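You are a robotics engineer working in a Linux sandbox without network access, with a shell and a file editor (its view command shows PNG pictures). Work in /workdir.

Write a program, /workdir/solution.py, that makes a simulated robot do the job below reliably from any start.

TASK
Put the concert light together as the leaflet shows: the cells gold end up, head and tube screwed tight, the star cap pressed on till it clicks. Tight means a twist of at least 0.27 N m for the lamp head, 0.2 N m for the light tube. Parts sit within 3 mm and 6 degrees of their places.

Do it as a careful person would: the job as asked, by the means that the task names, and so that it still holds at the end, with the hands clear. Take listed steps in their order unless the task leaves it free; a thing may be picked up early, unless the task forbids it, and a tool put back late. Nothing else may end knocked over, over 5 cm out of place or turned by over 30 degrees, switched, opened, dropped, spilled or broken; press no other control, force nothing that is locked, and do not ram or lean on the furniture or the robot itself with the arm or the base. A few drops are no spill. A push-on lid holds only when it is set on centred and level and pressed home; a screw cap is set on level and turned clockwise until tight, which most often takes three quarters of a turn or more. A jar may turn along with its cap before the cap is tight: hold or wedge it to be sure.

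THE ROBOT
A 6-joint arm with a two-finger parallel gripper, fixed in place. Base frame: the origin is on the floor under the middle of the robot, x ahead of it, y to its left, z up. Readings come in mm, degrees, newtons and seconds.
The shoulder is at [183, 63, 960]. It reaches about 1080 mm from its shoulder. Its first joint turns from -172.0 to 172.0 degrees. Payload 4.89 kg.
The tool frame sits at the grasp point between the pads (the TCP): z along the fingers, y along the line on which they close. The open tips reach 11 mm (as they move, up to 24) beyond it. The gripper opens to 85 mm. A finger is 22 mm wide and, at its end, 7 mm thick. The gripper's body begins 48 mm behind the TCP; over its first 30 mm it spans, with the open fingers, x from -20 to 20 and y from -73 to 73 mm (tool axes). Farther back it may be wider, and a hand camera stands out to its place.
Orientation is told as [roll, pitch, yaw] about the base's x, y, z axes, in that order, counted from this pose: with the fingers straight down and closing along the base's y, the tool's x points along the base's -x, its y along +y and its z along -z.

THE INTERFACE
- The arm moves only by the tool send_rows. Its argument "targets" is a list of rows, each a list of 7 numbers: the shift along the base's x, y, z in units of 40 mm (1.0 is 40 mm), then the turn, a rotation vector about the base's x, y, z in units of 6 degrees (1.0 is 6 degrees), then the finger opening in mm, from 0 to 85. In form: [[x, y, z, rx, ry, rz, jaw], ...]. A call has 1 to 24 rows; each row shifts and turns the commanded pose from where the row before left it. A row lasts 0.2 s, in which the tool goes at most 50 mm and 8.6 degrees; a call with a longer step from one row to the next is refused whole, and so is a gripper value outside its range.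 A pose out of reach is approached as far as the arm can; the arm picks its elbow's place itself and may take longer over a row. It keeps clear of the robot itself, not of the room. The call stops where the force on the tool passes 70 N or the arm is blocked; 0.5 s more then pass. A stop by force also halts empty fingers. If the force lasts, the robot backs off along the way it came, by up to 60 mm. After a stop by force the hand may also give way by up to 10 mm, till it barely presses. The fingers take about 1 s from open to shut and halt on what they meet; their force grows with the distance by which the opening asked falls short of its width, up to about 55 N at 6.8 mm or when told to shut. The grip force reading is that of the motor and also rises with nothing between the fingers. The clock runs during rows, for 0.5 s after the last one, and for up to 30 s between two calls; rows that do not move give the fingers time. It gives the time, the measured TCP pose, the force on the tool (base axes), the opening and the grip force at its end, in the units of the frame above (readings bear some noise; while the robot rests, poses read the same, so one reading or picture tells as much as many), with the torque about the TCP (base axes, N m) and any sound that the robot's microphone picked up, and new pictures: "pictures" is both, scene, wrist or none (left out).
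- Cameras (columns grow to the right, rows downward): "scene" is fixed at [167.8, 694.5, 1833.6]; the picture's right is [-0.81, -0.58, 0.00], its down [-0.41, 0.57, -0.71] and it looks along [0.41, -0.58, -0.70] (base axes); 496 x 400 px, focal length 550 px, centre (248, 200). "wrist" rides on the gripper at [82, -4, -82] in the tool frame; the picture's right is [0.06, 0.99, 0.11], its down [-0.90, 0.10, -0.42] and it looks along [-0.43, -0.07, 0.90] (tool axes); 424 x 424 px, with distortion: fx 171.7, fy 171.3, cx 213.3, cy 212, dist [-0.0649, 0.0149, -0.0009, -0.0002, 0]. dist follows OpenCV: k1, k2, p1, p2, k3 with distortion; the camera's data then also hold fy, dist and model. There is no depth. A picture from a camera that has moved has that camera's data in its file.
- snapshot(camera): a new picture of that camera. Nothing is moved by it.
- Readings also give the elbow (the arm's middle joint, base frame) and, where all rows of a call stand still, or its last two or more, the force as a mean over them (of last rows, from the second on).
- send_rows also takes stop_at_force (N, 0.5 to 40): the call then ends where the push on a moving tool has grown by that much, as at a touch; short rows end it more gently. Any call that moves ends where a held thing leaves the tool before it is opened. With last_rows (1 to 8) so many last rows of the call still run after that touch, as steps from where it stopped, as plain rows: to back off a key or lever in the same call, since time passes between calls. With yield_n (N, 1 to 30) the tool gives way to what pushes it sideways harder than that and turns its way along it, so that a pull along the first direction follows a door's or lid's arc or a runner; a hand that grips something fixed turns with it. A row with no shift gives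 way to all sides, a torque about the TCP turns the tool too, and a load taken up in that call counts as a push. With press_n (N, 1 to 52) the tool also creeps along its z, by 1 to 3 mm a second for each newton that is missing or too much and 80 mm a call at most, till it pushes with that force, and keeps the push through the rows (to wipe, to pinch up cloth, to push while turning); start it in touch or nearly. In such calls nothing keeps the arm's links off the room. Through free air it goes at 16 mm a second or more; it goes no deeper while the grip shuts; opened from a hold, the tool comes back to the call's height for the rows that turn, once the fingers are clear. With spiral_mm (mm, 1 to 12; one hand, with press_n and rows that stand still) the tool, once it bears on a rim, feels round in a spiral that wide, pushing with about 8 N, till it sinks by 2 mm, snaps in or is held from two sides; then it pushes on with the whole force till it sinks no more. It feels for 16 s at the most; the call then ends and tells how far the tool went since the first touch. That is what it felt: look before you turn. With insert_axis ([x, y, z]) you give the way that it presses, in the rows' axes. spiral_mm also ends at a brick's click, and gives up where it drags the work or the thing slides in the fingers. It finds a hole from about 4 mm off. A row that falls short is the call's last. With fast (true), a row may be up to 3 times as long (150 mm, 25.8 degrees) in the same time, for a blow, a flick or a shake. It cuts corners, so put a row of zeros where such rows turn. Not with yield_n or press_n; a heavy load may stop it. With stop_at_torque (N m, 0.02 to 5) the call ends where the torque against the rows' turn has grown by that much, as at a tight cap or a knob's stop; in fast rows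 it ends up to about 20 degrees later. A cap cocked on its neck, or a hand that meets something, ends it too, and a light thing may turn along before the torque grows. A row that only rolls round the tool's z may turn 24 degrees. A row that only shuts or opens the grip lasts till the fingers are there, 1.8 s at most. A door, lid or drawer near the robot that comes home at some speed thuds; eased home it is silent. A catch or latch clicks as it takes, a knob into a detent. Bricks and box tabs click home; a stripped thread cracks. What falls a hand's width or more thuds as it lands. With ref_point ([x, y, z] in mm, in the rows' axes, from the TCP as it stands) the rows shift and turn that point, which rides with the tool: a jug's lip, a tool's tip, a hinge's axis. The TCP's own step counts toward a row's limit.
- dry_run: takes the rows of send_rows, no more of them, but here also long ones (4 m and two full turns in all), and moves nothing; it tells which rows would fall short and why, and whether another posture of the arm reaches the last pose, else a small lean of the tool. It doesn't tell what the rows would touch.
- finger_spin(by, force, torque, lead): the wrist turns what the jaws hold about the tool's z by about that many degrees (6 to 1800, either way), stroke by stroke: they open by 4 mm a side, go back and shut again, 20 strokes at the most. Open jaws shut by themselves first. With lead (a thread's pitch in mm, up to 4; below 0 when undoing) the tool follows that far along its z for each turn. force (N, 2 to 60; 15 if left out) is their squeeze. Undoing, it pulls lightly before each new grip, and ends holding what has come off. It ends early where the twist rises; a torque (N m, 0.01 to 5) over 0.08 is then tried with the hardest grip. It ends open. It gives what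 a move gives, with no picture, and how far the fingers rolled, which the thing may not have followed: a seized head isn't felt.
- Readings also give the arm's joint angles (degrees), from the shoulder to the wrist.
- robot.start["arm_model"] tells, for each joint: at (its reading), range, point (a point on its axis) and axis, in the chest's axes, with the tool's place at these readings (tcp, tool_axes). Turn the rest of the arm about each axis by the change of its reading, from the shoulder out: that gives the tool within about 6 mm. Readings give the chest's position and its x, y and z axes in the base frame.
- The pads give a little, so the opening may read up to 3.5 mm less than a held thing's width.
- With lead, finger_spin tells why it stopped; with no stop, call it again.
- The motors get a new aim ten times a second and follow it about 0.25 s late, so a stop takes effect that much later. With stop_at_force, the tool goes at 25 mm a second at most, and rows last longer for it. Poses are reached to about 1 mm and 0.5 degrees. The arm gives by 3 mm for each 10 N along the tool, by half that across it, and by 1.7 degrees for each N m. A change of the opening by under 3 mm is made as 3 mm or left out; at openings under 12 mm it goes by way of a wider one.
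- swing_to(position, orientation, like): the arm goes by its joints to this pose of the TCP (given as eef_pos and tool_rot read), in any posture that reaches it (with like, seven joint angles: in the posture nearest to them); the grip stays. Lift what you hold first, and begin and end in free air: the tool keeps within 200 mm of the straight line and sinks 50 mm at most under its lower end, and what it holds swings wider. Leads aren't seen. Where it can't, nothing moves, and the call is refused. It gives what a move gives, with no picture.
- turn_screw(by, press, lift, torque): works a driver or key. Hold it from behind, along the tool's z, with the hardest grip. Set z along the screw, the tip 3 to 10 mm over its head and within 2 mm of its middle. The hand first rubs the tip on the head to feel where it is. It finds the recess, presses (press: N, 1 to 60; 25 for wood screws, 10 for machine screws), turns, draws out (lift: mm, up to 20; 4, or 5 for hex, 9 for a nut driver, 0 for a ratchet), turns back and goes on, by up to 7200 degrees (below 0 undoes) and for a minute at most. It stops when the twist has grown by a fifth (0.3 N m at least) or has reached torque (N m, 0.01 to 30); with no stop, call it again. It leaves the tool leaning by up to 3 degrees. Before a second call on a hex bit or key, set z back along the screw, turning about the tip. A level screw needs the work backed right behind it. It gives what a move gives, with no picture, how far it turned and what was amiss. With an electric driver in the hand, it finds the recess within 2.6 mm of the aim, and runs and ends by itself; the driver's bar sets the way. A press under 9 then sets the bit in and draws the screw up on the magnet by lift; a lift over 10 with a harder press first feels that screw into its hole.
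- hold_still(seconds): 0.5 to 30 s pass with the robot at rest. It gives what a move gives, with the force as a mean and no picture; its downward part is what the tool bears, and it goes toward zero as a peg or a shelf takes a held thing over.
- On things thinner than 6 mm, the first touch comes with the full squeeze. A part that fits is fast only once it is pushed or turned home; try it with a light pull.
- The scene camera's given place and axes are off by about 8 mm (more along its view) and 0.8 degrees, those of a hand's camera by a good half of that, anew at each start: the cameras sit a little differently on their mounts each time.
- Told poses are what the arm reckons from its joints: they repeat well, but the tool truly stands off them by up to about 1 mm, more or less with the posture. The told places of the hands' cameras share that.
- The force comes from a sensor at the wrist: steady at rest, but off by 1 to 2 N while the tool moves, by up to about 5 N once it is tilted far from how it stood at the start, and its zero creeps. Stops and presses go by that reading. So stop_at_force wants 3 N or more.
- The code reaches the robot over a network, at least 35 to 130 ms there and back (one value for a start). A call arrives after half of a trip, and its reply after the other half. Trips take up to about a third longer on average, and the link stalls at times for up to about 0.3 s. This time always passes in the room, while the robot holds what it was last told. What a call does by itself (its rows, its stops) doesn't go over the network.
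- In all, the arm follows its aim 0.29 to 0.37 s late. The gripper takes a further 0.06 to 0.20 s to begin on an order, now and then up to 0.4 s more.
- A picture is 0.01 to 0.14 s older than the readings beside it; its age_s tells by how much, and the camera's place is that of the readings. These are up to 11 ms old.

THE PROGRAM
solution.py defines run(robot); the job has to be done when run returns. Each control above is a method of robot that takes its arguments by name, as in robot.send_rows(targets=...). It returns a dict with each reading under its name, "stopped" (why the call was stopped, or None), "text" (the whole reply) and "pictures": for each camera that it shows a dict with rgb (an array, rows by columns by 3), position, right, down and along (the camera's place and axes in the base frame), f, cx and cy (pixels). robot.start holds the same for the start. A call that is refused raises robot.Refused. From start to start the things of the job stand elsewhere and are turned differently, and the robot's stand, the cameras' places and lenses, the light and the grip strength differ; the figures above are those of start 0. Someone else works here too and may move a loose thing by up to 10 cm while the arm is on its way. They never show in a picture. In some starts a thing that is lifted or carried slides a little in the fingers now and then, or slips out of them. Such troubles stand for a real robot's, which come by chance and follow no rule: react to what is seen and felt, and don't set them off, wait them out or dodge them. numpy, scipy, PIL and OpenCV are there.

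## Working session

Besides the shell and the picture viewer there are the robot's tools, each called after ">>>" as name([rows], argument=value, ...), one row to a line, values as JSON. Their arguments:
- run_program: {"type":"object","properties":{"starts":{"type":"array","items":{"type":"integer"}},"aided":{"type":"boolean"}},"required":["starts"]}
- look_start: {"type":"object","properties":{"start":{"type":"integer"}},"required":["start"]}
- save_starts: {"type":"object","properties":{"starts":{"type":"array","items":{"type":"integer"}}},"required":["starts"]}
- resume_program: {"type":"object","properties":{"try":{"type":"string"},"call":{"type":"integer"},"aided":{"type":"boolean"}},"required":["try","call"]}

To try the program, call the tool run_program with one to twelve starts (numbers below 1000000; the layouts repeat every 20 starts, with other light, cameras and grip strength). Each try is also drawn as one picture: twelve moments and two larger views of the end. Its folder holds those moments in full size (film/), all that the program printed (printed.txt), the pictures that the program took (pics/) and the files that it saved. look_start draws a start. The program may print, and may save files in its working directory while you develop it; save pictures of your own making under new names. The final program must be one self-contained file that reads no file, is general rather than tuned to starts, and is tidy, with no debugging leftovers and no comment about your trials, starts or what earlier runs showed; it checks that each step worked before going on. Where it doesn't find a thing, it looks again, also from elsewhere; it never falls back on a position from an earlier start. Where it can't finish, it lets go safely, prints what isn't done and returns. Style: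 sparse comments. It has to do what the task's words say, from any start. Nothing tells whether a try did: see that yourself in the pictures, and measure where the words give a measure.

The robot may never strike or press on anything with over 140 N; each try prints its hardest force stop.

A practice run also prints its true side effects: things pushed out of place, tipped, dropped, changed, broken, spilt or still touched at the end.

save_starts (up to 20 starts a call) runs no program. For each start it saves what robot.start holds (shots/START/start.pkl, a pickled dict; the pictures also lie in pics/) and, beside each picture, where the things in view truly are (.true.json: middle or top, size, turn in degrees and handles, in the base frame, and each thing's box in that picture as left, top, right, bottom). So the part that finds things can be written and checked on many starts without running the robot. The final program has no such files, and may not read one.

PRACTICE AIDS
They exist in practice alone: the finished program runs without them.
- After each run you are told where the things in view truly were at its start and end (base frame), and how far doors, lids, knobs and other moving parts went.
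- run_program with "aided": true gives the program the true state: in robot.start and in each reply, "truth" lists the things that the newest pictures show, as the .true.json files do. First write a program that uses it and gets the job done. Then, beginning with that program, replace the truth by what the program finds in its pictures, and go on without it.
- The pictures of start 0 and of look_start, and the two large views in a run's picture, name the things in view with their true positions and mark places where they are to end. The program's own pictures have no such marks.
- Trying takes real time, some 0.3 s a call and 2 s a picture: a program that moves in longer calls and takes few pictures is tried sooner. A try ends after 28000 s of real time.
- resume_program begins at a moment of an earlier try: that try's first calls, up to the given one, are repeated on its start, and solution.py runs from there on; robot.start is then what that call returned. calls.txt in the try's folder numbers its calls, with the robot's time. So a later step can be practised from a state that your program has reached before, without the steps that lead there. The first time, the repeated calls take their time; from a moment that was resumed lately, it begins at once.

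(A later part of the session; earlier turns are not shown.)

```bash
cd /workdir && sed -n 420,810p solution.py
```

```text
        self.free = np.ones(self.rgb.shape[:2], np.float32)
        for low, high in list(zip(*hand_boxes(self.opening)))[:6] + [((5, -73, -80), (38, 73, -46))]:
            self.blank(np.array(list(product(*zip(low, high)))) @ self.R.T + self.p)

    def blank(self, points):
        cv2.fillConvexPoly(self.free, cv2.convexHull(self.project(points).round().astype(np.int32)), 0)

    def project(self, points):
        x, y, z = np.moveaxis((points - self.eye) @ self.frame.T, -1, 0)
        z = np.maximum(z, np.hypot(x, y) / 2.2 + 1e-6)
        x, y = x / z, y / z
        k1, k2, p1, p2, k3 = self.dist
        r = x * x + y * y
        k = 1 + r * (k1 + r * (k2 + r * k3)) + 2 * (p1 * y + p2 * x)
        return np.stack([x * k + p2 * r, y * k + p1 * r], -1) * self.K.diagonal()[:2] + self.K[:2, 2]

    def clear(self, pixels):
        return sample(self.free, pixels) > 0.99

    def edges(self, pixels, normals, reach):
        """The colour edges across a line of points: at which point, how far off it, how strong."""
        steps = np.arange(-reach - 1, reach + 1.01, 0.5)
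        strip = sample(self.smooth, pixels[:, None] + steps[:, None] * normals[:, None], cv2.INTER_CUBIC)
        slope = norm(strip[:, 2:] - strip[:, :-2], axis=2)
        i, k = np.nonzero((slope[:, 1:-1] > slope[:, :-2]) & (slope[:, 1:-1] >= slope[:, 2:]))
        before, peak, after = slope[i, k], slope[i, k + 1], slope[i, k + 2]
        offset = steps[k + 2] + 0.25 * (after - before) / (2 * peak - before - after)
        contrast = (peak / (strip[i, k + 2].mean(1) + 40) / 0.13) ** 2
        return i, offset, contrast / (1 + contrast)

    @cached_property
    def smooth(self):
        return cv2.GaussianBlur(self.rgb.astype(np.float32), (0, 0), 0.7)

    @cached_property
    def colours(self):
        """For each colour, how likely each pixel is to have it."""
        red, green, blue = np.moveaxis(np.log((self.smooth + 2) / self.grey), -1, 0)
        tone = np.stack([red - blue, green - (red + blue) / 2, np.log(self.smooth.mean(2) + 2)], -1)
        bluish = (tone[..., 0] < -0.18) & (tone[..., 1] > -0.18) & (tone[..., 2] > 3.6) & (self.free > 0)
        table = np.median(np.r_[tone[bluish], [[-0.37, 0.03, 4.5]] * 500], axis=0)
        middles = {name: np.add(middle, [0, 0, table[2]]) for name, (middle, _) in TONES.items()} | {"blue": table}
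        odds = np.array([(1 + (((tone - middles[k]) / TONES[k][1]) ** 2).sum(2) / 8) ** -5.5 for k in TONES], np.float32)
        odds = dict(zip(TONES, odds / (odds.sum(0) + 1e-3)))
        # Seen through the standing tube, the table is only a little redder than round about.
        tint = (tone - table) @ [0.5, -1, 0] * 400 + 128
        tint -= cv2.medianBlur(np.where(odds["blue"] > 0.9, tint, 128).clip(0, 255).astype(np.uint8), 91)
        clear = np.float32(np.clip(tint / 24 - 0.5, 0, 1) * (odds["blue"] + odds["grey"] + odds["lilac"]))
        return odds | {"clear": 0.8 * clear, "lilac": (clear + odds["lilac"]) / 2}


def calibrate(views):
    """Finds how the camera truly sits on the hand, and how it shows grey, by the open fingers."""
    view = copy(views[0])
    view.remount(np.zeros(6))
    view.smooth = np.mean([v.smooth for v in views], axis=0)
    ends = np.concatenate([np.multiply(FINGER_EDGES, [1, side, 1]) for side in (1, -1)]) @ view.R.T + view.p
    edges = [np.linspace(a, b, int(norm(b - a)) + 2) for a, b in ends]
    points, ahead = np.concatenate([e[:-1] for e in edges]), np.concatenate([e[1:] for e in edges])
    slope = cv2.GaussianBlur(np.hypot(*np.gradient(np.log(view.smooth.mean(2) + 20))), (0, 0), 1.0)
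    shifts = np.mgrid[-14:15, -14:15, -22:23:2].reshape(3, -1).T
    best = sample(slope, view.project(points[::2] - (shifts @ view.frame)[:, None])).sum(1).argmax()
    mount = np.r_[shifts[best], 0.0, 0.0, 0.0]

    def lines(view, change):
        view.remount(mount + change)
        return view.project(points), view.project(ahead)

    for reach in (3, 1.5):
        mount = mount + snap([view], lines, lambda *_: np.ones(len(points), bool), np.diag([3, 3, 3, 0.5, 0.5, 0.5]), reach)[0]
    strips = np.linspace([[11, 46.5, -23], [11, -46.5, -23]], [[11, 46.5, 4], [11, -46.5, 4]], 20) @ view.R.T + view.p
    return mount, np.median(sample(view.smooth, view.project(strips)), axis=0).mean(0)


def snap(views, lines, shown, freedom, reach):
    """Fits drawn lines to the edges in pictures. Gives the change and the share of the lines that lies on an edge.

    lines(view, change) gives pixels and their neighbours along the lines; each row of freedom is a likely change.
    """
    x = np.zeros(len(freedom))
    for widths in (np.geomspace(reach / 2, 0.6, 12), [0.8, 0.6, 0.5, 0.5, 0.5]):
        slopes, found, count = [], [], 0
        for view in views:
            pixels, ahead = lines(view, x @ freedom)
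            seen = shown(view, x @ freedom)
            normals = unit(ahead - pixels)[:, ::-1] * [1, -1]
            if seen.any():
                i, offset, strength = view.edges(pixels[seen], normals[seen], 2 * widths[0] + 0.5)
                found.append((i + count, offset, strength))
                slopes.append([((lines(view, x @ freedom + row / 20)[0] - pixels) * normals).sum(1)[seen] * 20 for row in freedom])
                count += seen.sum()
        if count < 20:
            return x @ freedom, 0.0
        i, offset, strength = (np.concatenate(c) for c in zip(*found))
        J, step = np.hstack(slopes).T[i], 0 * x
        for width in widths:
            weight = strength * np.exp(-0.5 * ((offset - J @ step) / width) ** 2)
            weight /= np.bincount(i, weight)[i] + 0.25
            step = np.linalg.solve((J.T * weight) @ J + np.eye(len(x)), J.T @ (weight * offset) - x)
        x = x + step
    return x @ freedom, weight.sum() / count


def fit(part, views, freedom, reach=6, others=()):
    def lines(view, change):
        points, ways = part.varied(change).outline(view.eye)
        return view.project(points), view.project(points + 0.2 * ways)

    def shown(view, change):
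        now = part.varied(change)
        points = now.outline(view.eye)[0]
        hidden = now.covers(points, view.eye, -0.15).any(0) | ((points - now.foot) @ now.axis < now.sunk - 0.01)
        for other in others:
            hidden |= other.covers(points, view.eye, 0.8).any(0)
        return ~hidden & view.clear(view.project(points))

    for reach in (reach, 2):
        change, support = snap(views, lines, shown, freedom, reach)
        part = part.varied(change)
    return part, support


def loose(across=0.0, up=0.0, tilt=0.0, swing=0.0, spin=0.0, scale=0.0):
    rows = np.diag([across, across, up, tilt, tilt, swing, spin, scale])
    return rows[rows.any(1)]


def likeness(part, views, shifts=np.zeros((1, 3)), others=()):
    """How well the pictures' colours agree with the part, at each shift of it."""
    total, count = 0.0, 1e-9
    for view in views:
        points, section = part.patches(view.eye)
        pixels = view.project(points + shifts[:, None])
        seen = view.clear(pixels)
        for other in others:
            seen &= ~other.covers(points, view.eye, 0.8).any(0)
        for k, (_, _, _, colour) in enumerate(part.sections):
            own = np.mean(section[section >= 0] == k) * (colour != "grey")
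            total += (sample(view.colours[colour], pixels) * seen) @ ((section == k) - 0.7 * own * (section < 0))
        count += (0.95 * seen + 0.05) @ (section >= 0)
    return total / count


ORDER = ["cell 1", "cell 2", "cell 3", "head", "rod", "tube", "cap"]
LOOKOUTS = [(440, -480), (460, -190), (480, 100), (730, 100), (730, -170), (680, -440)]
PLAN = np.moveaxis(np.mgrid[120:1300:3, -930:720:3, 0:1], 0, -1)[:, :, 0].astype(float)
# At scale 1: how high a part stands in its holder, and how deep.
HOLDERS = {"cell": (4.0, 18.0), "rod": (4.0, 18.0), "grip": (4.0, 36.0)}


def glow(views, colours, points):
    """How likely each picture shows one of the colours at the points, and whether it shows them at all."""
    pixels = [view.project(points) for view in views]
    seen = np.array([view.clear(at) for view, at in zip(views, pixels)])
    return seen * [sample(sum(view.colours[c] for c in colours), at) for view, at in zip(views, pixels)], seen


def sharpness(views, points):
    """How well the edges of the table's colour fall together in all pictures, as they do at its height."""
    blue, seen = glow(views, ["blue"], points)
    slopes = np.nan_to_num(np.gradient(np.where(seen, blue, np.nan), axis=(1, 2)))
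    count = np.maximum(seen.sum(0), 2)
    return (slopes.sum(1) ** 2 - (slopes ** 2).sum(1)).sum(0) / count / (count - 1)


def largest(mask):
    labels = cv2.connectedComponents(cv2.morphologyEx(mask.astype(np.uint8), cv2.MORPH_OPEN, np.ones((15, 15))))[1]
    return labels == 1 + np.bincount(labels.ravel(), minlength=2)[1:].argmax()


class Sight:
    """Finds the things in the pictures of the hand's camera."""

    def __init__(self, arm, room):
        self.arm, self.room = arm, room
        self.mount, self.grey, self.scale = np.zeros(6), None, 1.0
        self.bare = None
        self.wood = np.zeros(PLAN.shape[:2], bool)
        self.tower, self.surveys = [], 0

    def look(self):
        self.arm.send([np.zeros(6)])
        return View(self.arm.robot.snapshot(camera="wrist")["pictures"]["wrist"], self.arm, self.mount, self.grey)

    def look_from(self, q):
        self.room.travel(q, 85)
        return self.look()

    def circle(self, point, height):
        """Three pictures from round about, in which the camera's errors cancel."""
        arm = self.arm
        spot = np.r_[point[:2], height + 50]
        while (arm.posture(pose(spot + UP * 60, 0)) or (0, 0))[1] < 15 and norm(spot[:2]) > 600:
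            spot = spot - 10 * heading(bearing(spot))
        square = arm.square(spot)
        poses = [pose(spot, square + angle) for angle in np.copysign(120, arm.q[5] - square) * np.array([1, 0, -1])]
        rise = self.room.lowest(np.linspace(poses[0], poses[2], 13), 85, 16)
        return [self.look_from(shifted(q, UP * rise)) for q in poses]

    def touch(self, point, doubt):
        """The height of the surface near a point, by a light touch with the shut fingertips."""
        arm, q = self.arm, pose(point + UP * (reach_of_tips(0) + doubt), self.arm.square(point))
        self.room.travel(shifted(q, UP * 3.5 * doubt), 0)
        arm.move(q, step=10, stop_at_force=6)
        if not arm.lower(2 * doubt):
            raise Setback("nothing was felt where the pictures show a surface")
        height = arm.p[2] - reach_of_tips(0)
        arm.lift(5 * doubt)
        return height

    def find_table(self, views):
        """Finds the table's height, roughly by the pictures and then by a light touch far from all things."""
        arm, room = self.arm, self.room
        room.table = max(arm.chest[2] - np.arange(100, 350, 8), key=lambda z: sharpness(views, PLAN[::4, ::4] + UP * z).sum())
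        self.chart_table(views)
        blue, seen = glow(views, ["blue"], PLAN + UP * room.table)
        empty = cv2.medianBlur(np.uint8(self.bare & (blue.sum(0) > 0.6 * seen.sum(0))), 3)
        gaps = 3 * cv2.distanceTransform(empty, cv2.DIST_L2, 5)
        detours = cKDTree(LOOKOUTS).query(PLAN[..., :2])[0]
        spot = PLAN.reshape(-1, 3)[np.argmax(np.minimum(gaps, 200) - detours / 4 - np.maximum(detours, 130))]
        room.table = self.touch(spot + UP * room.table, 28)
        self.chart_table(views)

    def chart_table(self, views):
        """Notes where the leaflet stands, and where else on the table parts may be."""
        plan = PLAN + UP * self.room.table
        blue = glow(views, ["blue"], plan)[0].max(0) > 0.5
        top = cv2.fillConvexPoly(np.zeros(blue.shape, np.uint8), cv2.convexHull(cv2.findNonZero(largest(blue) * np.uint8(1))), 1)
        leaflet = largest(cv2.erode(top, np.ones((11, 11))) > blue)
        rim = (cv2.dilate(leaflet * np.uint8(1), np.ones((9, 9))) > 0) & (sharpness(views, plan) > 0.03)
        points, middle = plan[rim], plan[leaflet].mean(0)
        normals = heading(np.arange(0.0, 360.0))
        depths = (middle - points) @ normals.T
        votes = np.array([np.convolve(np.histogram(d, 300, (0, 600))[0], [1, 2, 2, 2, 1], "same") for d in depths.T])
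        angle, depth = np.unravel_index(votes.argmax(), votes.shape)
        foot, back = points[abs(depths[:, angle] - 2 * depth - 1) < 6], normals[angle]
        along = np.cross(UP, back)
        left, right = np.percentile((foot - foot.mean(0)) @ along, [0, 100])
        centre, width = foot.mean(0) + along * (left + right) / 2, right - left
        side, slope = np.mgrid[-0.5:0.5:45j, 0:2:61j].reshape(2, -1, 1)
        tent = side * along + 0.345 * slope * back + 0.64 * (1 - abs(1 - slope)) * UP
        self.room.fixtures["leaflet"] = centre + width * tent
        inner = cv2.erode(top, np.ones((15, 15)), borderValue=0) * (norm(PLAN, axis=2) < 1150)
        self.bare = (inner > leaflet) & (((plan - centre) @ back < 0) | (abs((plan - centre) @ along) > width / 2))

    def postures(self, kind):
        """The ways in which a part may rest: lists of parts with their middles over the origin, and where they may be."""
        rack = cv2.blur(np.float32(self.wood), (11, 11))
        lift, sunk = np.multiply(HOLDERS.get(kind, (0, 0)), self.scale)
        part = Part(kind, UP * self.room.table, UP, self.scale)
        if kind in HOLDERS:
            yield [replace(part.moved(UP * lift), sunk=sunk)], (rack > 0.2) | (kind == "grip")
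        if kind in ("head", "cap"):
            yield [replace(part, foot=part.top, axis=-UP)], rack < 0.5
        for floor, where in [(0, rack < 0.5), (lift + sunk, rack > 0.2)][:(kind != "grip") * (1 + (kind in HOLDERS))]:
            middle = part.foot + UP * (floor + part.radius)
            yield [part.moved(UP * floor)], where
            yield [replace(part, foot=middle - axis * part.length / 2, axis=axis) for axis in heading(np.arange(0.0, 360, 12))], where

    def guesses(self, kind, views, area):
        """Parts laid over the blotches of their most telling colour."""
        shifts = np.mgrid[-2:3, -2:3, 0:1].reshape(3, -1).T * (2.0 if kind in ("cell", "rod") else 4.0)
        for models, where in self.postures(kind):
            first = models[0]
            a, b, _, colour = first.sections[0 if kind == "head" or kind == "cell" and first.lying else -1]
            mark = (max(a, first.sunk) + b) / 2
            odds, seen = glow(views, [colour], PLAN + UP * (first.foot + mark * first.axis))
            share = odds.sum(0) / (seen.sum(0) + 0.5) * (area & where)
            count, labels = cv2.connectedComponents(np.uint8(share > 0.3))
            blob = ndimage.gaussian_filter(share, first.radius / 6) - ndimage.gaussian_filter(share, first.radius / 2)
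            peaks = ndimage.maximum(blob, labels, np.arange(count))[1:]
            for label in 1 + np.argsort(-peaks)[:6 if kind in ("cell", "tube") else 3]:
                centre = PLAN[labels == label].mean(0)
                parts = [replace(m, foot=centre + m.foot * UP - mark * m.axis * (1 - UP)) for m in models]
                scores = np.array([likeness(part, views, shifts) for part in parts])
                i, k = np.unravel_index(scores.argmax(), scores.shape)
                if scores[i, k] > 0.2:
                    part = parts[i].moved(shifts[k])
                    yield from [part] + [replace(part, foot=part.top, axis=-part.axis)] * int(part.lying and kind != "rod")

    def spot(self, names, views, area):
        """Looks for parts of one kind in an area of the table, and notes those that are there."""
        parts, found = self.room.parts, []
        for name in names:
            parts.pop(name, None)
        for view in views:
            view.blank(self.room.fixtures["leaflet"])
        others = list(parts.values())
        for guess in self.guesses(names[0].split()[0], views, area):
            part, support = fit(guess, views, loose(across=3, up=1.5, swing=5 * guess.lying), 4, others)
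            rise = (part.foot - guess.foot)[2]
            score = likeness(part, views, others=others)[0] + support - min(0.45, (rise / 7.5) ** 4)
            found.append((score + 0.08 * (part.upright and part.kind != "tube"), part.moved(-UP * rise * (abs(rise) < 4))))
        names = list(names)
        for score, part in sorted(found, key=lambda f: -f[0]):
            if names and score > 0.65 and not any(part.overlaps(other) for other in parts.values()):
                parts[names.pop(0)] = part

    def chart_wood(self, views, area):
        """Notes where the rack and the grip's block are."""
        plan = PLAN + UP * (self.room.table + 22 * self.scale)
        odds, seen = glow(views, ["wood", "gold"], plan)
        self.wood[area] = (odds.sum(0) > 0.6 * seen.sum(0))[area]
        ring = self.room.parts["grip"].foot + heading(np.arange(0, 360, 10)) * 50 * self.scale
        self.room.fixtures["wood"] = np.r_[plan[::2, ::2][self.wood[::2, ::2]] - UP * 3, ring + UP * 10, ring + UP * 28]

    def survey(self):
        """Looks over the whole table, from other places each time, for all parts whose place isn't known."""
        room, views = self.room, []
        height = room.table + 250 if self.surveys % 2 else self.arm.chest[2] + 170
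        for place in LOOKOUTS:
            q = pose(np.r_[place, height] + 50 * bool(self.surveys) * heading(100.0 * self.surveys), 0)
            views.append(self.look_from(shifted(q, UP * room.lowest([q], 85, 30))))
        self.surveys += 1
        if not self.tower:
            self.take_bearings(views)
        self.chart_wood(views, self.bare)
        rack = PLAN[self.wood & ~self.near(room.parts["grip"].foot, 70)]
        if len(rack) and any(name.split()[0] in HOLDERS for name in set(ORDER) - set(room.parts)):
            middle = np.median(rack, axis=0)
            self.spot_missing(("rod", "cell"), self.circle(middle, room.table + 90), self.near(middle, 110))
        self.spot_missing(("head", "tube", "cap", "rod", "cell"), views, self.bare)

    def spot_missing(self, kinds, views, area):
        for kind in kinds:
            names = [name for name in ORDER if name.startswith(kind) and name not in self.room.parts]
            if names:
                self.spot(names, views, area)

    def near(self, point, radius):
        return self.bare & (norm((PLAN - point)[..., :2], axis=2) < radius)

    def take_bearings(self, views):
        """Finds the camera's mount, the table, the grip and the size of the parts."""
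        self.mount, self.grey = calibrate(views)
        for view in views:
            view.grey = self.grey
            view.remount(self.mount)
        self.find_table(views)
        for measured in (False, True):
            self.spot(["grip"], views, self.bare)
            grip = self.room.parts.get("grip")
            if not grip:
                raise Setback("the grip was not found")
            if not measured:
                self.scale = (self.touch(grip.top, 16) - self.room.table) / (HOLDERS["grip"][0] + grip.length / grip.scale)
        self.tower = ["grip"]

    def find(self, name):
        """Measures a loose part from close by. If it isn't where it was, looks round about, then over the whole table."""
        parts = self.room.parts
        for _ in range(5):
            if name not in parts:
                self.survey()
            last = parts.get(name)
            if last:
                views = self.circle(last.middle, last.hull[:, 2].max())
                self.chart_wood(views, self.near(last.middle, 130))
                self.spot([name], views, self.near(last.middle, 14 + (last.length / 2 if last.lying else last.radius)))
                if name not in parts:
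                    self.spot([name], views, self.near(last.middle, 130))
                if name in parts and norm((parts[name].middle - last.middle)[:2]) < 14:
                    return parts[name]
        raise Setback(f"the {name} was not found")

    def still_there(self, part):
        """A last look before the fingers shut. A part that is hidden behind another passes."""
        view = self.look()
        others = [other for other in self.room.parts.values() if other is not part]
        if any(other.covers(np.array([part.middle, part.top]), view.eye, 1).any() for other in others):
            return True
        now, support = fit(part, [view], loose(across=3, swing=3 * part.lying), 8)
        return norm((now.middle - part.middle) @ view.R / [9, 3.5, 9]) < 1 and support + likeness(now, [view])[0] > 0.5

    def in_hand(self, held):
        """The held part as it now sits in the tool's axes, for it may have slid down."""
        view = self.look()
        part, freedom, fits = held.carried(view.R, view.p), loose(across=0.1, up=3), []
        for drop in (0, 4, 8, 12):
            now, support = fit(part.moved(-UP * drop), [view], freedom, 4)
            fits.append((support + likeness(now, [view])[0] / 2 - abs(now.foot - part.foot)[2] / 150, now))
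        now = max(fits, key=lambda f: f[0])[1]
        drop = (part.foot - now.foot)[2]
        return held.moved(-UP * drop @ view.R) if drop > 2.3 else held

    def inspect(self, expected):
        """Measures the parts of the tower that are given by name; those that aren't seen come back as None.

        Heights are known better by touch than by sight, so they are kept unless they are far off.
        """
        parts = {name: self.room.parts[name] for name in self.tower} | expected
```

```bash
cd /workdir && sed -n 810,1206p solution.py
```

```text
        parts = {name: self.room.parts[name] for name in self.tower} | expected
        views, seen = self.circle(parts["grip"].top, max(p.top[2] for p in parts.values())), {}
        for name, part in expected.items():
            others = [other for key, other in parts.items() if key != name and other.top[2] > part.top[2] - 3]
            spins = (0, 30, 60, 90) if len(parts) == 1 else (0,)
            freedom = loose(across=2, up=2, tilt=0.3, spin=5 * (name == "grip"))
            now, support = max((fit(replace(part, spin=part.spin + spin), views, freedom, 5, others) for spin in spins), key=lambda f: f[1])
            colour = likeness(now, views, others=others)[0]
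            rise = (now.top - part.top)[2]
            seen[name] = now.moved(-UP * rise * (abs(rise) < 6)) if support > 0.3 and (colour > 0.3 or name == "tube") else None
        return seen


# At scale 1: how far above a part's foot the fingertips go, when it stands and when it lies.
TIPS = {"cell": (27.0, 30.0), "head": (9.0, 12.0), "rod": (70.0, 60.0), "tube": (76.0, 66.0), "cap": (7.5, 9.0)}
# What a part goes onto, and at scale 1 how deep: when it is let go, and in the end.
SEATS = {"cell": ("grip", 11.0, 31.4), "head": ("grip", 8.0, 12.0), "rod": ("head", 10.0, 10.3),
         "tube": ("head", 6.0, 10.0), "cap": ("tube", 5.0, 6.2)}
# The twist to be felt, in N m: at least, with a margin for the sensor's noise, and if the grip holds still for it.
TWISTS = {"head": (0.36, 0.55), "tube": (0.29, 0.42)}


class Hand:
    """Takes parts up and sets them down."""

    def __init__(self, arm, room, sight):
        self.arm, self.room, self.sight = arm, room, sight
        self.held, self.tried = None, []

    def grasp(self, part, tips, yaw, pitch=0.0, roll=0.0):
        """The pose that has the shut fingertips at that point, rolled round the part's axis."""
        spin, R = turn(part.axis * roll), axes(pose(tips, yaw, pitch))
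        point = part.foot + spin @ (tips - reach_of_tips(2 * part.radius) * R[:, 2] - part.foot)
        return pose_of(point, spin @ R, self.arm.square(point))

    def top_grasps(self, part, pitch=0.0):
        """Grasps from all round of a part that stands on either end."""
        sin, low = heading(pitch)[1], min(part.foot, part.top, key=lambda end: end[2])
        height = TIPS[part.kind][0] * part.scale if part.upright and abs(pitch) < 30 else max(1, part.length - 25)
        for offset in range(-150, 151, 30 if pitch else 15):
            yaw = self.arm.square(low) + offset
            tips = low + UP * (height + 11 * abs(sin)) - 8 * sin * heading(yaw)
            yield self.grasp(part, tips, yaw, pitch), pitch, abs(offset) / 40 + abs(pitch) / 5

    def side_grasps(self, part):
        """Grasps for moving a part: the pose, the pitch at which it is then set down, and a cost."""
        if part.lying:
            for pitch, side, roll, share in product((45, 35, 55, -38, 15), (1, -1), (0, 10, -10, 22, -22), (0, 0.5, 0.85)):
                (cos, sin, _), tilt = heading(abs(pitch)), 90 * np.sign(pitch) * (side * abs(pitch) > 30)
                corner = 1 + 11 * sin + (part.radius + 12) * heading(abs(roll))[1]
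                along = TIPS[part.kind][1] * part.scale if tilt else part.length / 2
                along += side * share * max(0, part.length - along - 11)
                tips = part.foot + part.axis * along + UP * max(corner - part.radius, -9 * cos)
                if corner - 11 * sin < part.radius - 2.5:
                    cost = abs(roll) / 8 + 4 * share + (abs(pitch - 45) / 10 if tilt else 30 + abs(pitch) / 10)
                    yield self.grasp(part, tips, bearing(part.axis * pitch * side), pitch, roll), pitch - tilt, cost
        else:
            for pitch in (-12, -22, 20, -36, 35, 53):
                tilt = 90 * np.sign(pitch) * (not part.upright and abs(pitch) > 30)
                for q, _, cost in self.top_grasps(part, pitch):
                    yield q, pitch - tilt, cost + 30 * (not tilt)

    def best(self, name, grasps):
        width, options = 2 * self.room.parts[name].radius, []
        for (q, pitch, cost), spare in product(grasps, (20, 10)):
            gap = self.room.clearance(q, width + spare, [name])
            if gap > 2.5:
                gap = min(gap, *(self.room.clearance(shifted(q, UP * z), width + spare, [name]) for z in (30, 60)))
            if gap > 2.5 and self.room.clearance(q, width, [name]) > 2.5:
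                tries = sum(norm(q - old) < 12 for old in self.tried)
                options.append((min(gap, 14) + spare / 3 - cost - 10 * tries, q, width + spare, pitch))
        return [option[1:] for option in sorted(options, key=lambda o: -o[0])]

    def free_place(self, name, held, pitch):
        """A pose that sets the held part down with room all round, and not so that it points at the robot."""
        room, here = self.room, self.room.parts[name].middle if name in self.room.parts else self.arm.p
        spots = PLAN[::10, ::10][cv2.erode(np.uint8(self.sight.bare), np.ones((51, 51)))[::10, ::10] > 0]
        gaps = cKDTree(room.cloud([name])[:, :2]).query(spots[:, :2])[0]
        costs = norm(spots - here * (1 - UP), axis=1) / 5 - np.minimum(gaps, 130) + np.maximum(abs(norm(spots, axis=1) - 600), 110)
        for spot, offset in product(spots[np.argsort(costs)[:12]], (0, 45, -45, 90, -90, 135, -135)):
            q = pose(spot, self.arm.square(spot) + offset, pitch)
            laid = held.carried(axes(q), 0)
            q[:3] = np.r_[(spot - laid.middle)[:2], room.table - laid.hull[:, 2].min()]
            ways = (0 * UP, 60 * UP, 70 * (UP - axes(q)[:, 2]))
            gap = min(room.clearance(shifted(q, way), 2 * held.radius + 30, [name]) for way in ways)
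            if gap > 2.5 and (offset or not laid.lying):
                return q
        return None

    def ready(self, name):
        """Finds a part, and stands it upright in a free place unless it can be taken from straight above."""
        for _ in range(5):
            part = self.sight.find(name)
            options = self.best(name, self.top_grasps(part)) if part.upright else []
            if options:
                return options[0][:2]
            for q, jaw, pitch in self.best(name, self.side_grasps(part)):
                place = self.free_place(name, part.moved(-q[:3]).carried(axes(q).T, 0), pitch)
                if place is not None:
                    self.pick(name, q, jaw)
                    self.set_down(name, place)
                    break
            else:
                break
        raise Setback(f"there is no room to grasp the {name}")

    def pick(self, name, q, jaw):
        arm, part = self.arm, self.room.parts[name]
        above = part.hull[:, 2].max() + 34 - q[2]
        self.tried.append(q)
        self.room.travel(shifted(q, UP * above), jaw)
        if not self.sight.still_there(part):
            raise Setback(f"the {name} has moved")
        if arm.move(q, step=5, stop_at_force=6) or norm(arm.p - q[:3]) > 5:
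            raise Setback(f"the fingers did not get down to the {name}")
        arm.settle(q, 0.5)
        if not self.sight.still_there(part):
            raise Setback(f"the {name} has moved")
        arm.grip(2 * part.radius - 7)
        held = self.room.parts.pop(name).moved(-arm.p).carried(arm.R.T, 0)
        self.held = Part(part.kind, held.foot * [1, 0, 1], unit(held.axis * [1, 0, 1]), part.scale)
        if not self.holding():
            raise Setback(f"the fingers missed the {name}")
        if arm.lift(30, step=8) or not self.holding():
            raise Setback(f"the {name} could not be lifted ({arm.stopped})")

    def holding(self):
        return self.held is not None and abs(self.arm.opening - 2 * self.held.radius) < 4

    def recheck(self):
        self.held = self.sight.in_hand(self.held)
        if not self.holding():
            raise Setback(f"the {self.held.kind} slipped out of the fingers")

    def set_down(self, name, q):
        arm = self.arm
        self.room.travel(shifted(q, UP * 22), load=self.held.hull)
        zero = arm.feel(1)[0]
        for _ in range(4):
            arm.lower(arm.p[2] - q[2] + 8, force=4)
            if arm.force[2] - zero[2] > 2 or arm.p[2] < q[2] + 1:
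                break
        arm.ease(zero)
        part = self.held.carried(arm.R, arm.p)
        self.room.parts[name] = replace(part, axis=unit(part.axis * (1 - UP if part.lying else UP)))
        self.release(30)
        arm.move(shifted(arm.q, -60 * arm.R[:, 2]), step=15)

    def release(self, spare):
        self.arm.grip(2 * self.held.radius + spare)
        self.held = None

    def standing(self, foot, yaw):
        """The pose in which the held part stands upright with its foot at that point."""
        q = pose(foot, yaw, np.degrees(np.arctan2(self.held.axis[0], -self.held.axis[2])))
        return shifted(q, -axes(q) @ self.held.foot)

    def insert(self, mouth, depth):
        """Lowers the held part into its seat. Where it meets the rim, it lifts and tries the likeliest other spot."""
        arm, room, tower = self.arm, self.room, self.sight.tower
        over = max(room.parts[name].top[2] for name in tower) - mouth[2]
        square = arm.square(mouth)
        yaw = max(square + np.arange(-90, 91, 15), key=lambda y: min(
            20, room.clearance(self.standing(mouth - UP * depth, y), 2 * self.held.radius + 16, tower)) - abs(y - square) / 30)
        room.travel(self.standing(mouth + UP * (over + 20), yaw), load=self.held.hull)
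        self.recheck()
        if over > 5:
            arm.move(self.standing(mouth + UP * (over + 4), yaw), step=5, stop_at_force=6)
            arm.settle(self.standing(mouth + UP * (over + 4), yaw), 0.6)
        arm.move(self.standing(mouth + UP * 3, yaw), step=5, stop_at_force=6)
        spots = np.mgrid[-3:3.1:0.2, -3:3.1:0.2].reshape(2, -1).T
        belief, rim = (1 + (norm(spots, axis=1) / 0.8) ** 2) ** -2.0, 0.0
        for attempt in range(24):
            if attempt % 4 == 0:
                self.recheck()
            arm.settle(self.standing(mouth + [*spots[belief.argmax()], 3], yaw))
            offset, start = self.held.carried(arm.R, arm.p).foot - mouth, arm.p[2]
            zero = arm.feel()
            arm.lower(offset[2] + depth + 3 * (self.held.kind != "cell"))
            sunk = start - arm.p[2] - offset[2]
            if sunk > rim + 0.55 * depth:
                return
            rim = np.clip(sunk + 0.5, -2, rim)
            arm.send([np.r_[-UP * 2, 0, 0, 0]] * 2)
            force, torque = arm.feel() - zero
            if force[2] < 3:
                arm.lower(depth)
                if start - arm.p[2] - offset[2] > 0.8 * depth:
                    return
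            else:
                contact = np.cross(UP, 1000 * torque + np.cross(arm.p - mouth, force))[:2] / force[2]
                belief *= 1.1 + np.tanh(unit(spots - offset[:2]) @ contact / 8)
            belief *= 1 - 0.95 * np.exp(-(norm(spots - offset[:2], axis=1) / 0.6) ** 4)
            arm.lift(start - arm.p[2])
        raise Setback(f"the {self.held.kind} did not go into its seat")

    def withdraw(self, name):
        """Gets clear after a setback; a part that is still held is first stood on the table."""
        arm = self.arm
        if self.holding():
            arm.lift(max(40, self.room.lowest([arm.q], arm.opening, 10, self.held.hull)), step=8)
            held = self.held.carried(arm.R, arm.p)
            pitch = np.degrees(np.arctan2(self.held.axis[0], -self.held.axis[2]))
            place = self.free_place(name, self.held, wrap(pitch, 0, 90) if not held.upright else pitch)
            if place is not None:
                return self.set_down(name, place)
        elif self.held:
            lost = self.held.carried(arm.R, arm.p)
            self.room.parts[name] = lost.moved(UP * (self.room.table - lost.hull[:, 2].min()))
        self.held = None
        arm.grip(arm.opening + 12)
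        arm.lift(50, step=10)


class Thread:
    """Screws a part onto the tower. The grip is loose in its block, so it is pressed or wedged there meanwhile."""

    def __init__(self, arm, room, part):
        self.arm, self.room, self.part = arm, room, part
        self.press = 22

    def regrip(self, offset):
        arm, part = self.arm, self.part
        yaw = arm.square(part.foot) + offset
        q = pose(part.foot + UP * (TIPS[part.kind][0] * part.scale + 3 + reach_of_tips(2 * part.radius)), yaw)
        arm.grip(2 * part.radius + 16)
        if norm((arm.p - q[:3])[:2]) < 6 and abs(arm.p[2] - q[2]) < 30:
            arm.roll(arm.q[5] - yaw)
        else:
            self.room.travel(pose(part.top + UP * 42, yaw))
            if arm.move(q, step=5, stop_at_force=6):
                raise Setback(f"the fingers met something by the {part.kind}")
        arm.settle(q, 0.5)
        zero = arm.feel(2)
        arm.grip(0)
        if abs(arm.opening - 2 * part.radius) > 4:
            raise Setback(f"the fingers missed the {part.kind}")
        return zero

    def stroke(self):
        """One sweep of the wrist. Tells whether the part ran down freely all through it."""
        arm, zero = self.arm, self.regrip(150)
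        arm.press(self.press)
        height = arm.p[2]
        arm.roll(300, 15, press_n=self.press)
        twist, sunk = (zero[1] - arm.torque) @ arm.R[:, 2], height - arm.p[2]
        if sunk > 4:
            self.press = max(12, self.press - 5)
        arm.ease(zero[0])
        return twist < 0.11 and abs(sunk) > 0.45

    def wrench(self, aim):
        """Leans the tower, harder as long as it turns along, and twists the part step by step. Tells the twist reached."""
        arm, zero = self.arm, self.regrip(70)
        home, pivot, axis = arm.p, np.r_[self.part.foot[:2], self.room.table + 18], heading(arm.q[5] + 150)
        moment, twists = 1.3, [0.0, 0.0]
        while len(twists) < 17 and twists[-2] < aim and twists[-1] < 1.4 * aim:
            press = self.press if arm.p[2] > home[2] - 5 else 8
            for _ in range(14):
                felt = np.cross(arm.p - pivot, zero[0] - arm.force) / 1000 + zero[1] - arm.torque
                if felt @ axis > moment or norm(arm.q[3:5]) > 10:
                    break
                arm.send([np.r_[0, 0, 0, axis * 0.8], np.zeros(6)], ref_point=list(pivot - arm.p), press_n=press)
            arm.roll(5, 2.5, press_n=press)
            twist = (zero[1] - arm.torque) @ arm.R[:, 2]
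            moment = min(2.0, moment + 0.1 * (0.15 < twist < 0.8 * aim))
            twists = sorted([*twists, twist])
        arm.move(pose(home, arm.q[5]), step=4)
        arm.ease(zero[0])
        return max(twists[-2], twists[-1] / 1.4)

    def screw(self):
        (least, aim), reached = TWISTS[self.part.kind], 0.0
        for count in range(6):
            if not self.stroke() and count > 1:
                break
        for count in range(5):
            reached = max(reached, self.wrench(aim))
            if reached >= (aim if count < 2 else least):
                self.arm.grip(2 * self.part.radius + 20)
                return self.arm.lift(50)
            if reached < least:
                self.stroke()
        raise Setback(f"the {self.part.kind} did not come tight")


class Job:
    def __init__(self, robot):
        self.arm = Arm(robot)
        self.room = Room(self.arm)
        self.sight = Sight(self.arm, self.room)
        self.hand = Hand(self.arm, self.room, self.sight)

    def seated(self, name):
        """The part as it sits in the end."""
        kind = name.split()[0]
        base = self.room.parts[SEATS[kind][0]]
        mouth = base.holes()[ORDER.index(name)] if kind == "cell" else base.top
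        depth = SEATS[kind][2] * base.scale
        return Part(kind, mouth - base.axis * depth, base.axis, base.scale, sunk=depth * (kind not in TWISTS)), mouth

    def push(self, top, force, proud):
        """Presses on a point with the shut fingertips, and tells how much higher it stays."""
        arm = self.arm
        q = pose(top + UP * reach_of_tips(0), arm.q[5])
        arm.move(shifted(arm.q, UP * max(0, q[2] + proud + 8 - arm.p[2])), step=10)
        self.room.travel(shifted(q, UP * (proud + 8)))
        arm.grip(0)
        arm.settle(shifted(q, UP * (proud + 8)), 0.7)
        arm.lower(proud + 14)
        for _ in range(4):
            height = arm.p[2]
            if height < q[2] - 4:
                break
            arm.press(force, 8)
            if arm.p[2] < q[2] + 2 and force < 50 or arm.p[2] > height - 0.5 and force > 50:
                break
            force = min(52, force + 20)
        height = arm.p[2] - q[2]
        arm.lift(40)
        return height

    def place(self, name):
        part, mouth = self.seated(name)
        self.hand.insert(mouth, SEATS[part.kind][1] * part.scale)
        self.hand.release(6 if part.kind == "cell" else 16)
        self.sight.tower.append(name)
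        self.room.parts[name] = part

    def fasten(self, part):
        if part.kind in TWISTS:
            Thread(self.arm, self.room, part).screw()
        elif part.kind == "cap":
            self.push(part.top, 52, 6)
            if self.arm.clicks == self.clicks:
                raise Setback("the cap did not click")
        elif abs(self.push(part.top, 12, 22 if part.kind == "cell" else 6)) > 3:
            raise Setback(f"the {part.kind} is not down in its seat")

    def confirm(self, name):
        """Looks whether a part is on the tower, and tells whether it is down in its place."""
        base, parts, tower = SEATS[name.split()[0]][0], self.room.parts, self.sight.tower
        part = self.seated(name)[0]
        seen = self.sight.inspect({name: part} | ({base: parts[base]} if part.kind == "cell" else {}))
        parts.update({key: now for key, now in seen.items() if now})
        if name in tower and not seen[name]:
            tower.remove(name)
            del parts[name]
        elif name not in tower and seen[name]:
            tower.append(name)
        return bool(seen[name]) and abs(seen[name].top[2] - part.top[2]) < 3

    def prepare(self, name, again):
        if again or not self.sight.tower:
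            self.sight.survey()
        self.hand.ready(name)
        grip = self.sight.inspect({"grip": self.room.parts["grip"]})["grip"]
        if not grip:
            raise Setback("the grip was not seen from close by")
        self.room.parts["grip"] = grip

    def mount(self, name, again):
        if again:
            self.confirm(name)
        else:
            self.clicks = self.arm.clicks
        if name not in self.sight.tower:
            self.hand.pick(name, *self.hand.ready(name))
            self.place(name)
        self.fasten(self.seated(name)[0])
        if not self.confirm(name):
            raise Setback(f"the {name} does not sit in its place")

    def attempt(self, step, name):
        for k in range(8):
            try:
                if k:
                    self.hand.withdraw(name)
                step(name, k > 0)
                return True
            except (Setback, self.arm.robot.Refused) as trouble:
                print(f"Setback: {trouble}.")
        return False


def run(robot):
    job = Job(robot)
    left = list(ORDER)
    if job.attempt(job.prepare, "tube"):
        while left and job.attempt(job.mount, left[0]):
            left.pop(0)
    if left:
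        job.attempt(lambda name, again: again or job.hand.withdraw(name), left[0])
        print("Not done:", ", ".join(left))
    else:
        job.arm.lift(80)
        print("The concert light is put together.")
```

>>> run_program(starts=[312,313,314,315,316,317,318,319,320,321,322,323])

```text
start 312: the program ran to its end; ended at 1114 s after 691 calls; force stops 0; side effects: none; picture: runs/106_start312/film.png
truly, at the start (base frame, mm): slim cell middle [456.0, -14.0, 773.0], turned 72.0 degrees; slim cell middle [460.0, -54.0, 773.0], turned 126.0 degrees; slim cell middle [464.0, -93.0, 773.0], turned 56.0 degrees; glitter rod middle [469.0, -135.0, 798.0], turned -21.0 degrees; lamp head middle [561.0, -347.0, 769.0], turned -147.0 degrees; light tube middle [604.0, -430.0, 763.0], turned -157.0 degrees; star cap middle [488.0, -516.0, 756.0], turned 3.0 degrees
truly, at the end (base frame, mm): glitter rod middle [591.0, -209.0, 910.0], turned -117.0 degrees; lamp head middle [591.0, -209.0, 851.0], turned -102.0 degrees; light tube middle [592.0, -209.0, 917.0], turned -81.0 degrees; star cap middle [592.0, -209.0, 974.0], turned 30.0 degrees; light grip middle [591.0, -209.0, 796.0], turned -16.0 degrees; leaflet middle [757.0, -179.0, 871.0], turned -89.0 degrees; cell holder middle [462.0, -74.0, 758.0], turned -84.0 degrees
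Setback: the arm was stopped on its way (stopped in row 9: the held thing left the tool; the commanded pose is now the measured one).
The concert light is put together.

start 313: the program ran to its end; ended at 1139 s after 721 calls; force stops 0; side effects: none; picture: runs/106_start313/film.png
truly, at the start (base frame, mm): slim cell middle [511.0, 142.0, 774.0], turned 126.0 degrees; slim cell middle [519.0, 105.0, 774.0], turned 94.0 degrees; slim cell middle [528.0, 69.0, 774.0], turned 14.0 degrees; glitter rod middle [537.0, 31.0, 797.0], turned 8.0 degrees; lamp head middle [526.0, -163.0, 770.0], turned -89.0 degrees; light tube middle [608.0, -281.0, 764.0], turned -111.0 degrees; star cap middle [646.0, -410.0, 757.0], turned 145.0 degrees; light grip middle [603.0, -121.0, 795.0], turned -88.0 degrees; leaflet middle [792.0, 48.0, 892.0], turned -87.0 degrees; cell holder middle [524.0, 87.0, 759.0], turned -77.0 degrees
truly, at the end (base frame, mm): glitter rod middle [603.0, -121.0, 901.0], turned 11.0 degrees; lamp head middle [603.0, -121.0, 846.0], turned -41.0 degrees; light tube middle [603.0, -121.0, 908.0], turned -150.0 degrees; star cap middle [603.0, -121.0, 961.0], turned 163.0 degrees; light grip middle [603.0, -121.0, 795.0], turned -87.0 degrees; leaflet middle [792.0, 48.0, 892.0], turned -87.0 degrees; cell holder middle [524.0, 87.0, 759.0], turned -77.0 degrees
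The concert light is put together.

start 314: the program ran to its end; ended at 1000 s after 652 calls; force stops 0; side effects: none; picture: runs/106_start314/film.png
truly, at the start (base frame, mm): slim cell middle [594.0, 123.0, 763.0], turned -158.0 degrees; slim cell middle [584.0, 84.0, 763.0], turned 25.0 degrees; slim cell middle [575.0, 44.0, 763.0], turned -166.0 degrees; glitter rod middle [565.0, 3.0, 789.0], turned -123.0 degrees; lamp head middle [634.0, -183.0, 759.0], turned -23.0 degrees; light tube middle [527.0, -177.0, 753.0], turned -66.0 degrees; star cap middle [674.0, -302.0, 746.0], turned -13.0 degrees; light grip middle [630.0, -48.0, 787.0], turned -87.0 degrees; cell holder middle [580.0, 64.0, 748.0], turned -103.0 degrees; leaflet middle [788.0, 77.0, 869.0], turned -84.0 degrees
truly, at the end (base frame, mm): glitter rod middle [631.0, -48.0, 903.0], turned -179.0 degrees; lamp head middle [631.0, -48.0, 842.0], turned -87.0 degrees; light tube middle [631.0, -48.0, 909.0], turned -147.0 degrees; star cap middle [631.0, -48.0, 967.0], turned 6.0 degrees; light grip middle [631.0, -48.0, 787.0], turned 37.0 degrees; leaflet middle [788.0, 77.0, 869.0], turned -84.0 degrees; cell holder middle [580.0, 64.0, 748.0], turned -103.0 degrees
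The concert light is put together.

start 315: the program ran to its end; ended at 1188 s after 756 calls; force stops 0; side effects: none; picture: runs/106_start315/film.png
truly, at the start (base frame, mm): slim cell middle [572.0, -1.0, 765.0], turned -176.0 degrees; slim cell middle [589.0, -36.0, 765.0], turned -24.0 degrees; slim cell middle [606.0, -70.0, 765.0], turned 67.0 degrees; glitter rod middle [624.0, -107.0, 789.0], turned 31.0 degrees; lamp head middle [359.0, -657.0, 761.0], turned -42.0 degrees; light tube middle [514.0, -447.0, 756.0], turned 1.0 degrees; star cap middle [410.0, -546.0, 748.0], turned 175.0 degrees; light grip middle [517.0, -309.0, 787.0], turned -99.0 degrees
truly, at the end (base frame, mm): glitter rod middle [517.0, -310.0, 897.0], turned -148.0 degrees; lamp head middle [517.0, -310.0, 840.0], turned -21.0 degrees; light tube middle [517.0, -310.0, 904.0], turned 152.0 degrees; star cap middle [517.0, -310.0, 959.0], turned -164.0 degrees; light grip middle [517.0, -310.0, 787.0], turned 46.0 degrees; leaflet middle [815.0, -315.0, 883.0], turned -112.0 degrees; cell holder middle [598.0, -53.0, 750.0], turned -64.0 degrees
The concert light is put together.

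start 316: the program ran to its end; ended at 1008 s after 632 calls; force stops 0; side effects: none; picture: runs/106_start316/film.png
truly, at the start (base frame, mm): slim cell middle [631.0, 252.0, 759.0], turned 67.0 degrees; slim cell middle [654.0, 218.0, 759.0], turned 6.0 degrees; slim cell middle [677.0, 184.0, 759.0], turned -120.0 degrees; glitter rod middle [702.0, 148.0, 785.0], turned -172.0 degrees; lamp head middle [546.0, -105.0, 755.0], turned -75.0 degrees; light tube middle [670.0, -327.0, 749.0], turned 160.0 degrees; star cap middle [659.0, -168.0, 741.0], turned 37.0 degrees; cell holder middle [666.0, 201.0, 743.0], turned -56.0 degrees; light grip middle [669.0, -47.0, 783.0], turned -86.0 degrees
truly, at the end (base frame, mm): glitter rod middle [669.0, -47.0, 901.0], turned 29.0 degrees; lamp head middle [669.0, -47.0, 839.0], turned 30.0 degrees; light tube middle [669.0, -47.0, 908.0], turned -82.0 degrees; star cap middle [669.0, -47.0, 967.0], turned 48.0 degrees; light grip middle [669.0, -47.0, 783.0], turned 45.0 degrees; leaflet middle [904.0, -67.0, 864.0], turned -95.0 degrees; cell holder middle [666.0, 201.0, 743.0], turned -56.0 degrees
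The concert light is put together.

start 317: the program ran to its end; ended at 980 s after 600 calls; force stops 0; side effects: none; picture: runs/106_start317/film.png
truly, at the start (base frame, mm): slim cell middle [533.0, 240.0, 774.0], turned -49.0 degrees; slim cell middle [529.0, 199.0, 774.0], turned -3.0 degrees; slim cell middle [524.0, 158.0, 774.0], turned -45.0 degrees; glitter rod middle [519.0, 115.0, 800.0], turned 95.0 degrees; lamp head middle [766.0, 42.0, 770.0], turned 162.0 degrees; light tube middle [587.0, -165.0, 764.0], turned 63.0 degrees; star cap middle [809.0, -178.0, 756.0], turned 78.0 degrees; cell holder middle [526.0, 179.0, 758.0], turned -96.0 degrees
truly, at the end (base frame, mm): glitter rod middle [664.0, 12.0, 915.0], turned -135.0 degrees; lamp head middle [664.0, 11.0, 854.0], turned 141.0 degrees; light tube middle [664.0, 11.0, 922.0], turned -120.0 degrees; star cap middle [664.0, 11.0, 981.0], turned 89.0 degrees; light grip middle [664.0, 11.0, 797.0], turned -173.0 degrees; leaflet middle [924.0, 81.0, 879.0], turned -88.0 degrees; cell holder middle [526.0, 179.0, 758.0], turned -96.0 degrees
The concert light is put together.

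start 318: the program ran to its end; ended at 1023 s after 655 calls; force stops 0; side effects: none; picture: runs/106_start318/film.png
truly, at the start (base frame, mm): slim cell middle [534.0, 70.0, 759.0], turned -125.0 degrees; slim cell middle [551.0, 32.0, 759.0], turned -21.0 degrees; slim cell middle [568.0, -5.0, 759.0], turned -24.0 degrees; glitter rod middle [586.0, -45.0, 785.0], turned -175.0 degrees; lamp head middle [713.0, -74.0, 754.0], turned 75.0 degrees; light tube middle [526.0, -266.0, 749.0], turned 5.0 degrees; star cap middle [721.0, -298.0, 741.0], turned 96.0 degrees; light grip middle [655.0, -194.0, 782.0], turned -86.0 degrees; cell holder middle [560.0, 14.0, 743.0], turned -65.0 degrees
truly, at the end (base frame, mm): glitter rod middle [655.0, -195.0, 900.0], turned -79.0 degrees; lamp head middle [655.0, -194.0, 839.0], turned 115.0 degrees; light tube middle [655.0, -194.0, 907.0], turned -65.0 degrees; star cap middle [655.0, -194.0, 966.0], turned 103.0 degrees; light grip middle [655.0, -194.0, 782.0], turned 167.0 degrees; leaflet middle [962.0, -152.0, 873.0], turned -90.0 degrees; cell holder middle [560.0, 14.0, 743.0], turned -65.0 degrees
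The concert light is put together.

start 319: the program ran to its end; ended at 1157 s after 765 calls; force stops 0; side effects: none; picture: runs/106_start319/film.png
truly, at the start (base frame, mm): slim cell middle [539.0, 61.0, 774.0], turned -44.0 degrees; slim cell middle [540.0, 23.0, 774.0], turned -106.0 degrees; slim cell middle [541.0, -16.0, 774.0], turned 79.0 degrees; glitter rod middle [541.0, -57.0, 799.0], turned 57.0 degrees; lamp head middle [654.0, -301.0, 770.0], turned 172.0 degrees; light tube middle [699.0, -185.0, 765.0], turned -7.0 degrees; star cap middle [496.0, -335.0, 758.0], turned 37.0 degrees; light grip middle [620.0, -174.0, 796.0], turned -92.0 degrees; cell holder middle [540.0, 3.0, 760.0], turned -89.0 degrees
truly, at the end (base frame, mm): glitter rod middle [620.0, -174.0, 908.0], turned -23.0 degrees; lamp head middle [619.0, -174.0, 850.0], turned 125.0 degrees; light tube middle [619.0, -174.0, 914.0], turned 91.0 degrees; star cap middle [619.0, -174.0, 970.0], turned 58.0 degrees; light grip middle [619.0, -174.0, 796.0], turned 164.0 degrees; cell holder middle [540.0, 3.0, 760.0], turned -89.0 degrees; leaflet middle [888.0, -30.0, 886.0], turned -105.0 degrees
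The concert light is put together.

start 320: the program ran to its end; ended at 1039 s after 640 calls; force stops 0; side effects: none; picture: runs/106_start320/film.png
truly, at the start (base frame, mm): slim cell middle [778.0, 282.0, 763.0], turned 41.0 degrees; slim cell middle [772.0, 243.0, 763.0], turned 15.0 degrees; slim cell middle [766.0, 203.0, 763.0], turned 86.0 degrees; glitter rod middle [760.0, 161.0, 788.0], turned -38.0 degrees; lamp head middle [698.0, -162.0, 758.0], turned -120.0 degrees; light tube middle [848.0, -53.0, 753.0], turned 163.0 degrees; star cap middle [976.0, -250.0, 745.0], turned 147.0 degrees; light grip middle [707.0, -39.0, 786.0], turned -78.0 degrees; cell holder middle [769.0, 223.0, 747.0], turned -99.0 degrees
truly, at the end (base frame, mm): glitter rod middle [708.0, -38.0, 900.0], turned 62.0 degrees; lamp head middle [707.0, -39.0, 841.0], turned -117.0 degrees; light tube middle [707.0, -39.0, 907.0], turned -10.0 degrees; star cap middle [707.0, -39.0, 965.0], turned 125.0 degrees; light grip middle [707.0, -39.0, 786.0], turned 135.0 degrees; leaflet middle [1013.0, 34.0, 862.0], turned -77.0 degrees; cell holder middle [769.0, 223.0, 747.0], turned -99.0 degrees
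The concert light is put together.

start 321: the program ran to its end; ended at 1002 s after 588 calls; force stops 0; side effects: none; picture: runs/106_start321/film.png
truly, at the start (base frame, mm): slim cell middle [597.0, -21.0, 763.0], turned -106.0 degrees; slim cell middle [587.0, -59.0, 763.0], turned 20.0 degrees; slim cell middle [577.0, -98.0, 763.0], turned -147.0 degrees; glitter rod middle [566.0, -138.0, 788.0], turned 76.0 degrees; lamp head middle [624.0, -408.0, 759.0], turned 118.0 degrees; light tube middle [524.0, -487.0, 753.0], turned 123.0 degrees; star cap middle [397.0, -414.0, 746.0], turned -70.0 degrees; cell holder middle [582.0, -79.0, 748.0], turned -105.0 degrees; light grip middle [540.0, -240.0, 786.0], turned -99.0 degrees
truly, at the end (base frame, mm): glitter rod middle [540.0, -240.0, 899.0], turned -156.0 degrees; lamp head middle [540.0, -240.0, 840.0], turned 87.0 degrees; light tube middle [540.0, -240.0, 906.0], turned -139.0 degrees; star cap middle [540.0, -240.0, 963.0], turned -46.0 degrees; light grip middle [540.0, -240.0, 786.0], turned -173.0 degrees; cell holder middle [582.0, -79.0, 748.0], turned -105.0 degrees; leaflet middle [819.0, -303.0, 861.0], turned -94.0 degrees
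The concert light is put together.

start 322: the program ran to its end; ended at 1040 s after 645 calls; force stops 0; side effects: none; picture: runs/106_start322/film.png
truly, at the start (base frame, mm): slim cell middle [579.0, 42.0, 762.0], turned 1.0 degrees; slim cell middle [578.0, 4.0, 762.0], turned 156.0 degrees; slim cell middle [577.0, -35.0, 762.0], turned 39.0 degrees; glitter rod middle [577.0, -75.0, 786.0], turned -129.0 degrees; lamp head middle [649.0, -525.0, 758.0], turned -30.0 degrees; light tube middle [495.0, -355.0, 752.0], turned -91.0 degrees; star cap middle [350.0, -586.0, 745.0], turned 6.0 degrees; cell holder middle [578.0, -15.0, 747.0], turned -91.0 degrees; leaflet middle [772.0, -204.0, 863.0], turned -97.0 degrees
truly, at the end (base frame, mm): glitter rod middle [559.0, -268.0, 893.0], turned -9.0 degrees; lamp head middle [559.0, -268.0, 836.0], turned -59.0 degrees; light tube middle [559.0, -268.0, 900.0], turned -48.0 degrees; star cap middle [559.0, -268.0, 954.0], turned 38.0 degrees; light grip middle [559.0, -268.0, 784.0], turned 135.0 degrees; leaflet middle [772.0, -204.0, 863.0], turned -97.0 degrees; cell holder middle [578.0, -15.0, 747.0], turned -91.0 degrees
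The concert light is put together.

start 323: the program ran to its end; ended at 1154 s after 736 calls; force stops 0; side effects: none; picture: runs/106_start323/film.png
truly, at the start (base frame, mm): slim cell middle [753.0, -74.0, 759.0], turned -80.0 degrees; slim cell middle [733.0, -112.0, 759.0], turned -154.0 degrees; slim cell middle [713.0, -150.0, 759.0], turned -42.0 degrees; glitter rod middle [692.0, -190.0, 786.0], turned 101.0 degrees; lamp head middle [626.0, -430.0, 755.0], turned 163.0 degrees; light tube middle [781.0, -364.0, 749.0], turned 81.0 degrees; star cap middle [602.0, -538.0, 741.0], turned -85.0 degrees; cell holder middle [723.0, -131.0, 743.0], turned -118.0 degrees; light grip middle [660.0, -290.0, 784.0], turned -112.0 degrees
truly, at the end (base frame, mm): glitter rod middle [660.0, -290.0, 907.0], turned -147.0 degrees; lamp head middle [660.0, -290.0, 843.0], turned -159.0 degrees; light tube middle [660.0, -290.0, 914.0], turned 4.0 degrees; star cap middle [660.0, -290.0, 976.0], turned -67.0 degrees; light grip middle [660.0, -290.0, 784.0], turned 127.0 degrees; cell holder middle [723.0, -131.0, 743.0], turned -118.0 degrees; leaflet middle [977.0, -380.0, 860.0], turned -95.0 degrees
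Setback: the arm was stopped on its way (stopped in row 7: the held thing left the tool; the commanded pose is now the measured one).
Setback: the tube could not be lifted (stopped in row 5: the held thing left the tool; the commanded pose is now the measured one).
The concert light is put together.
```

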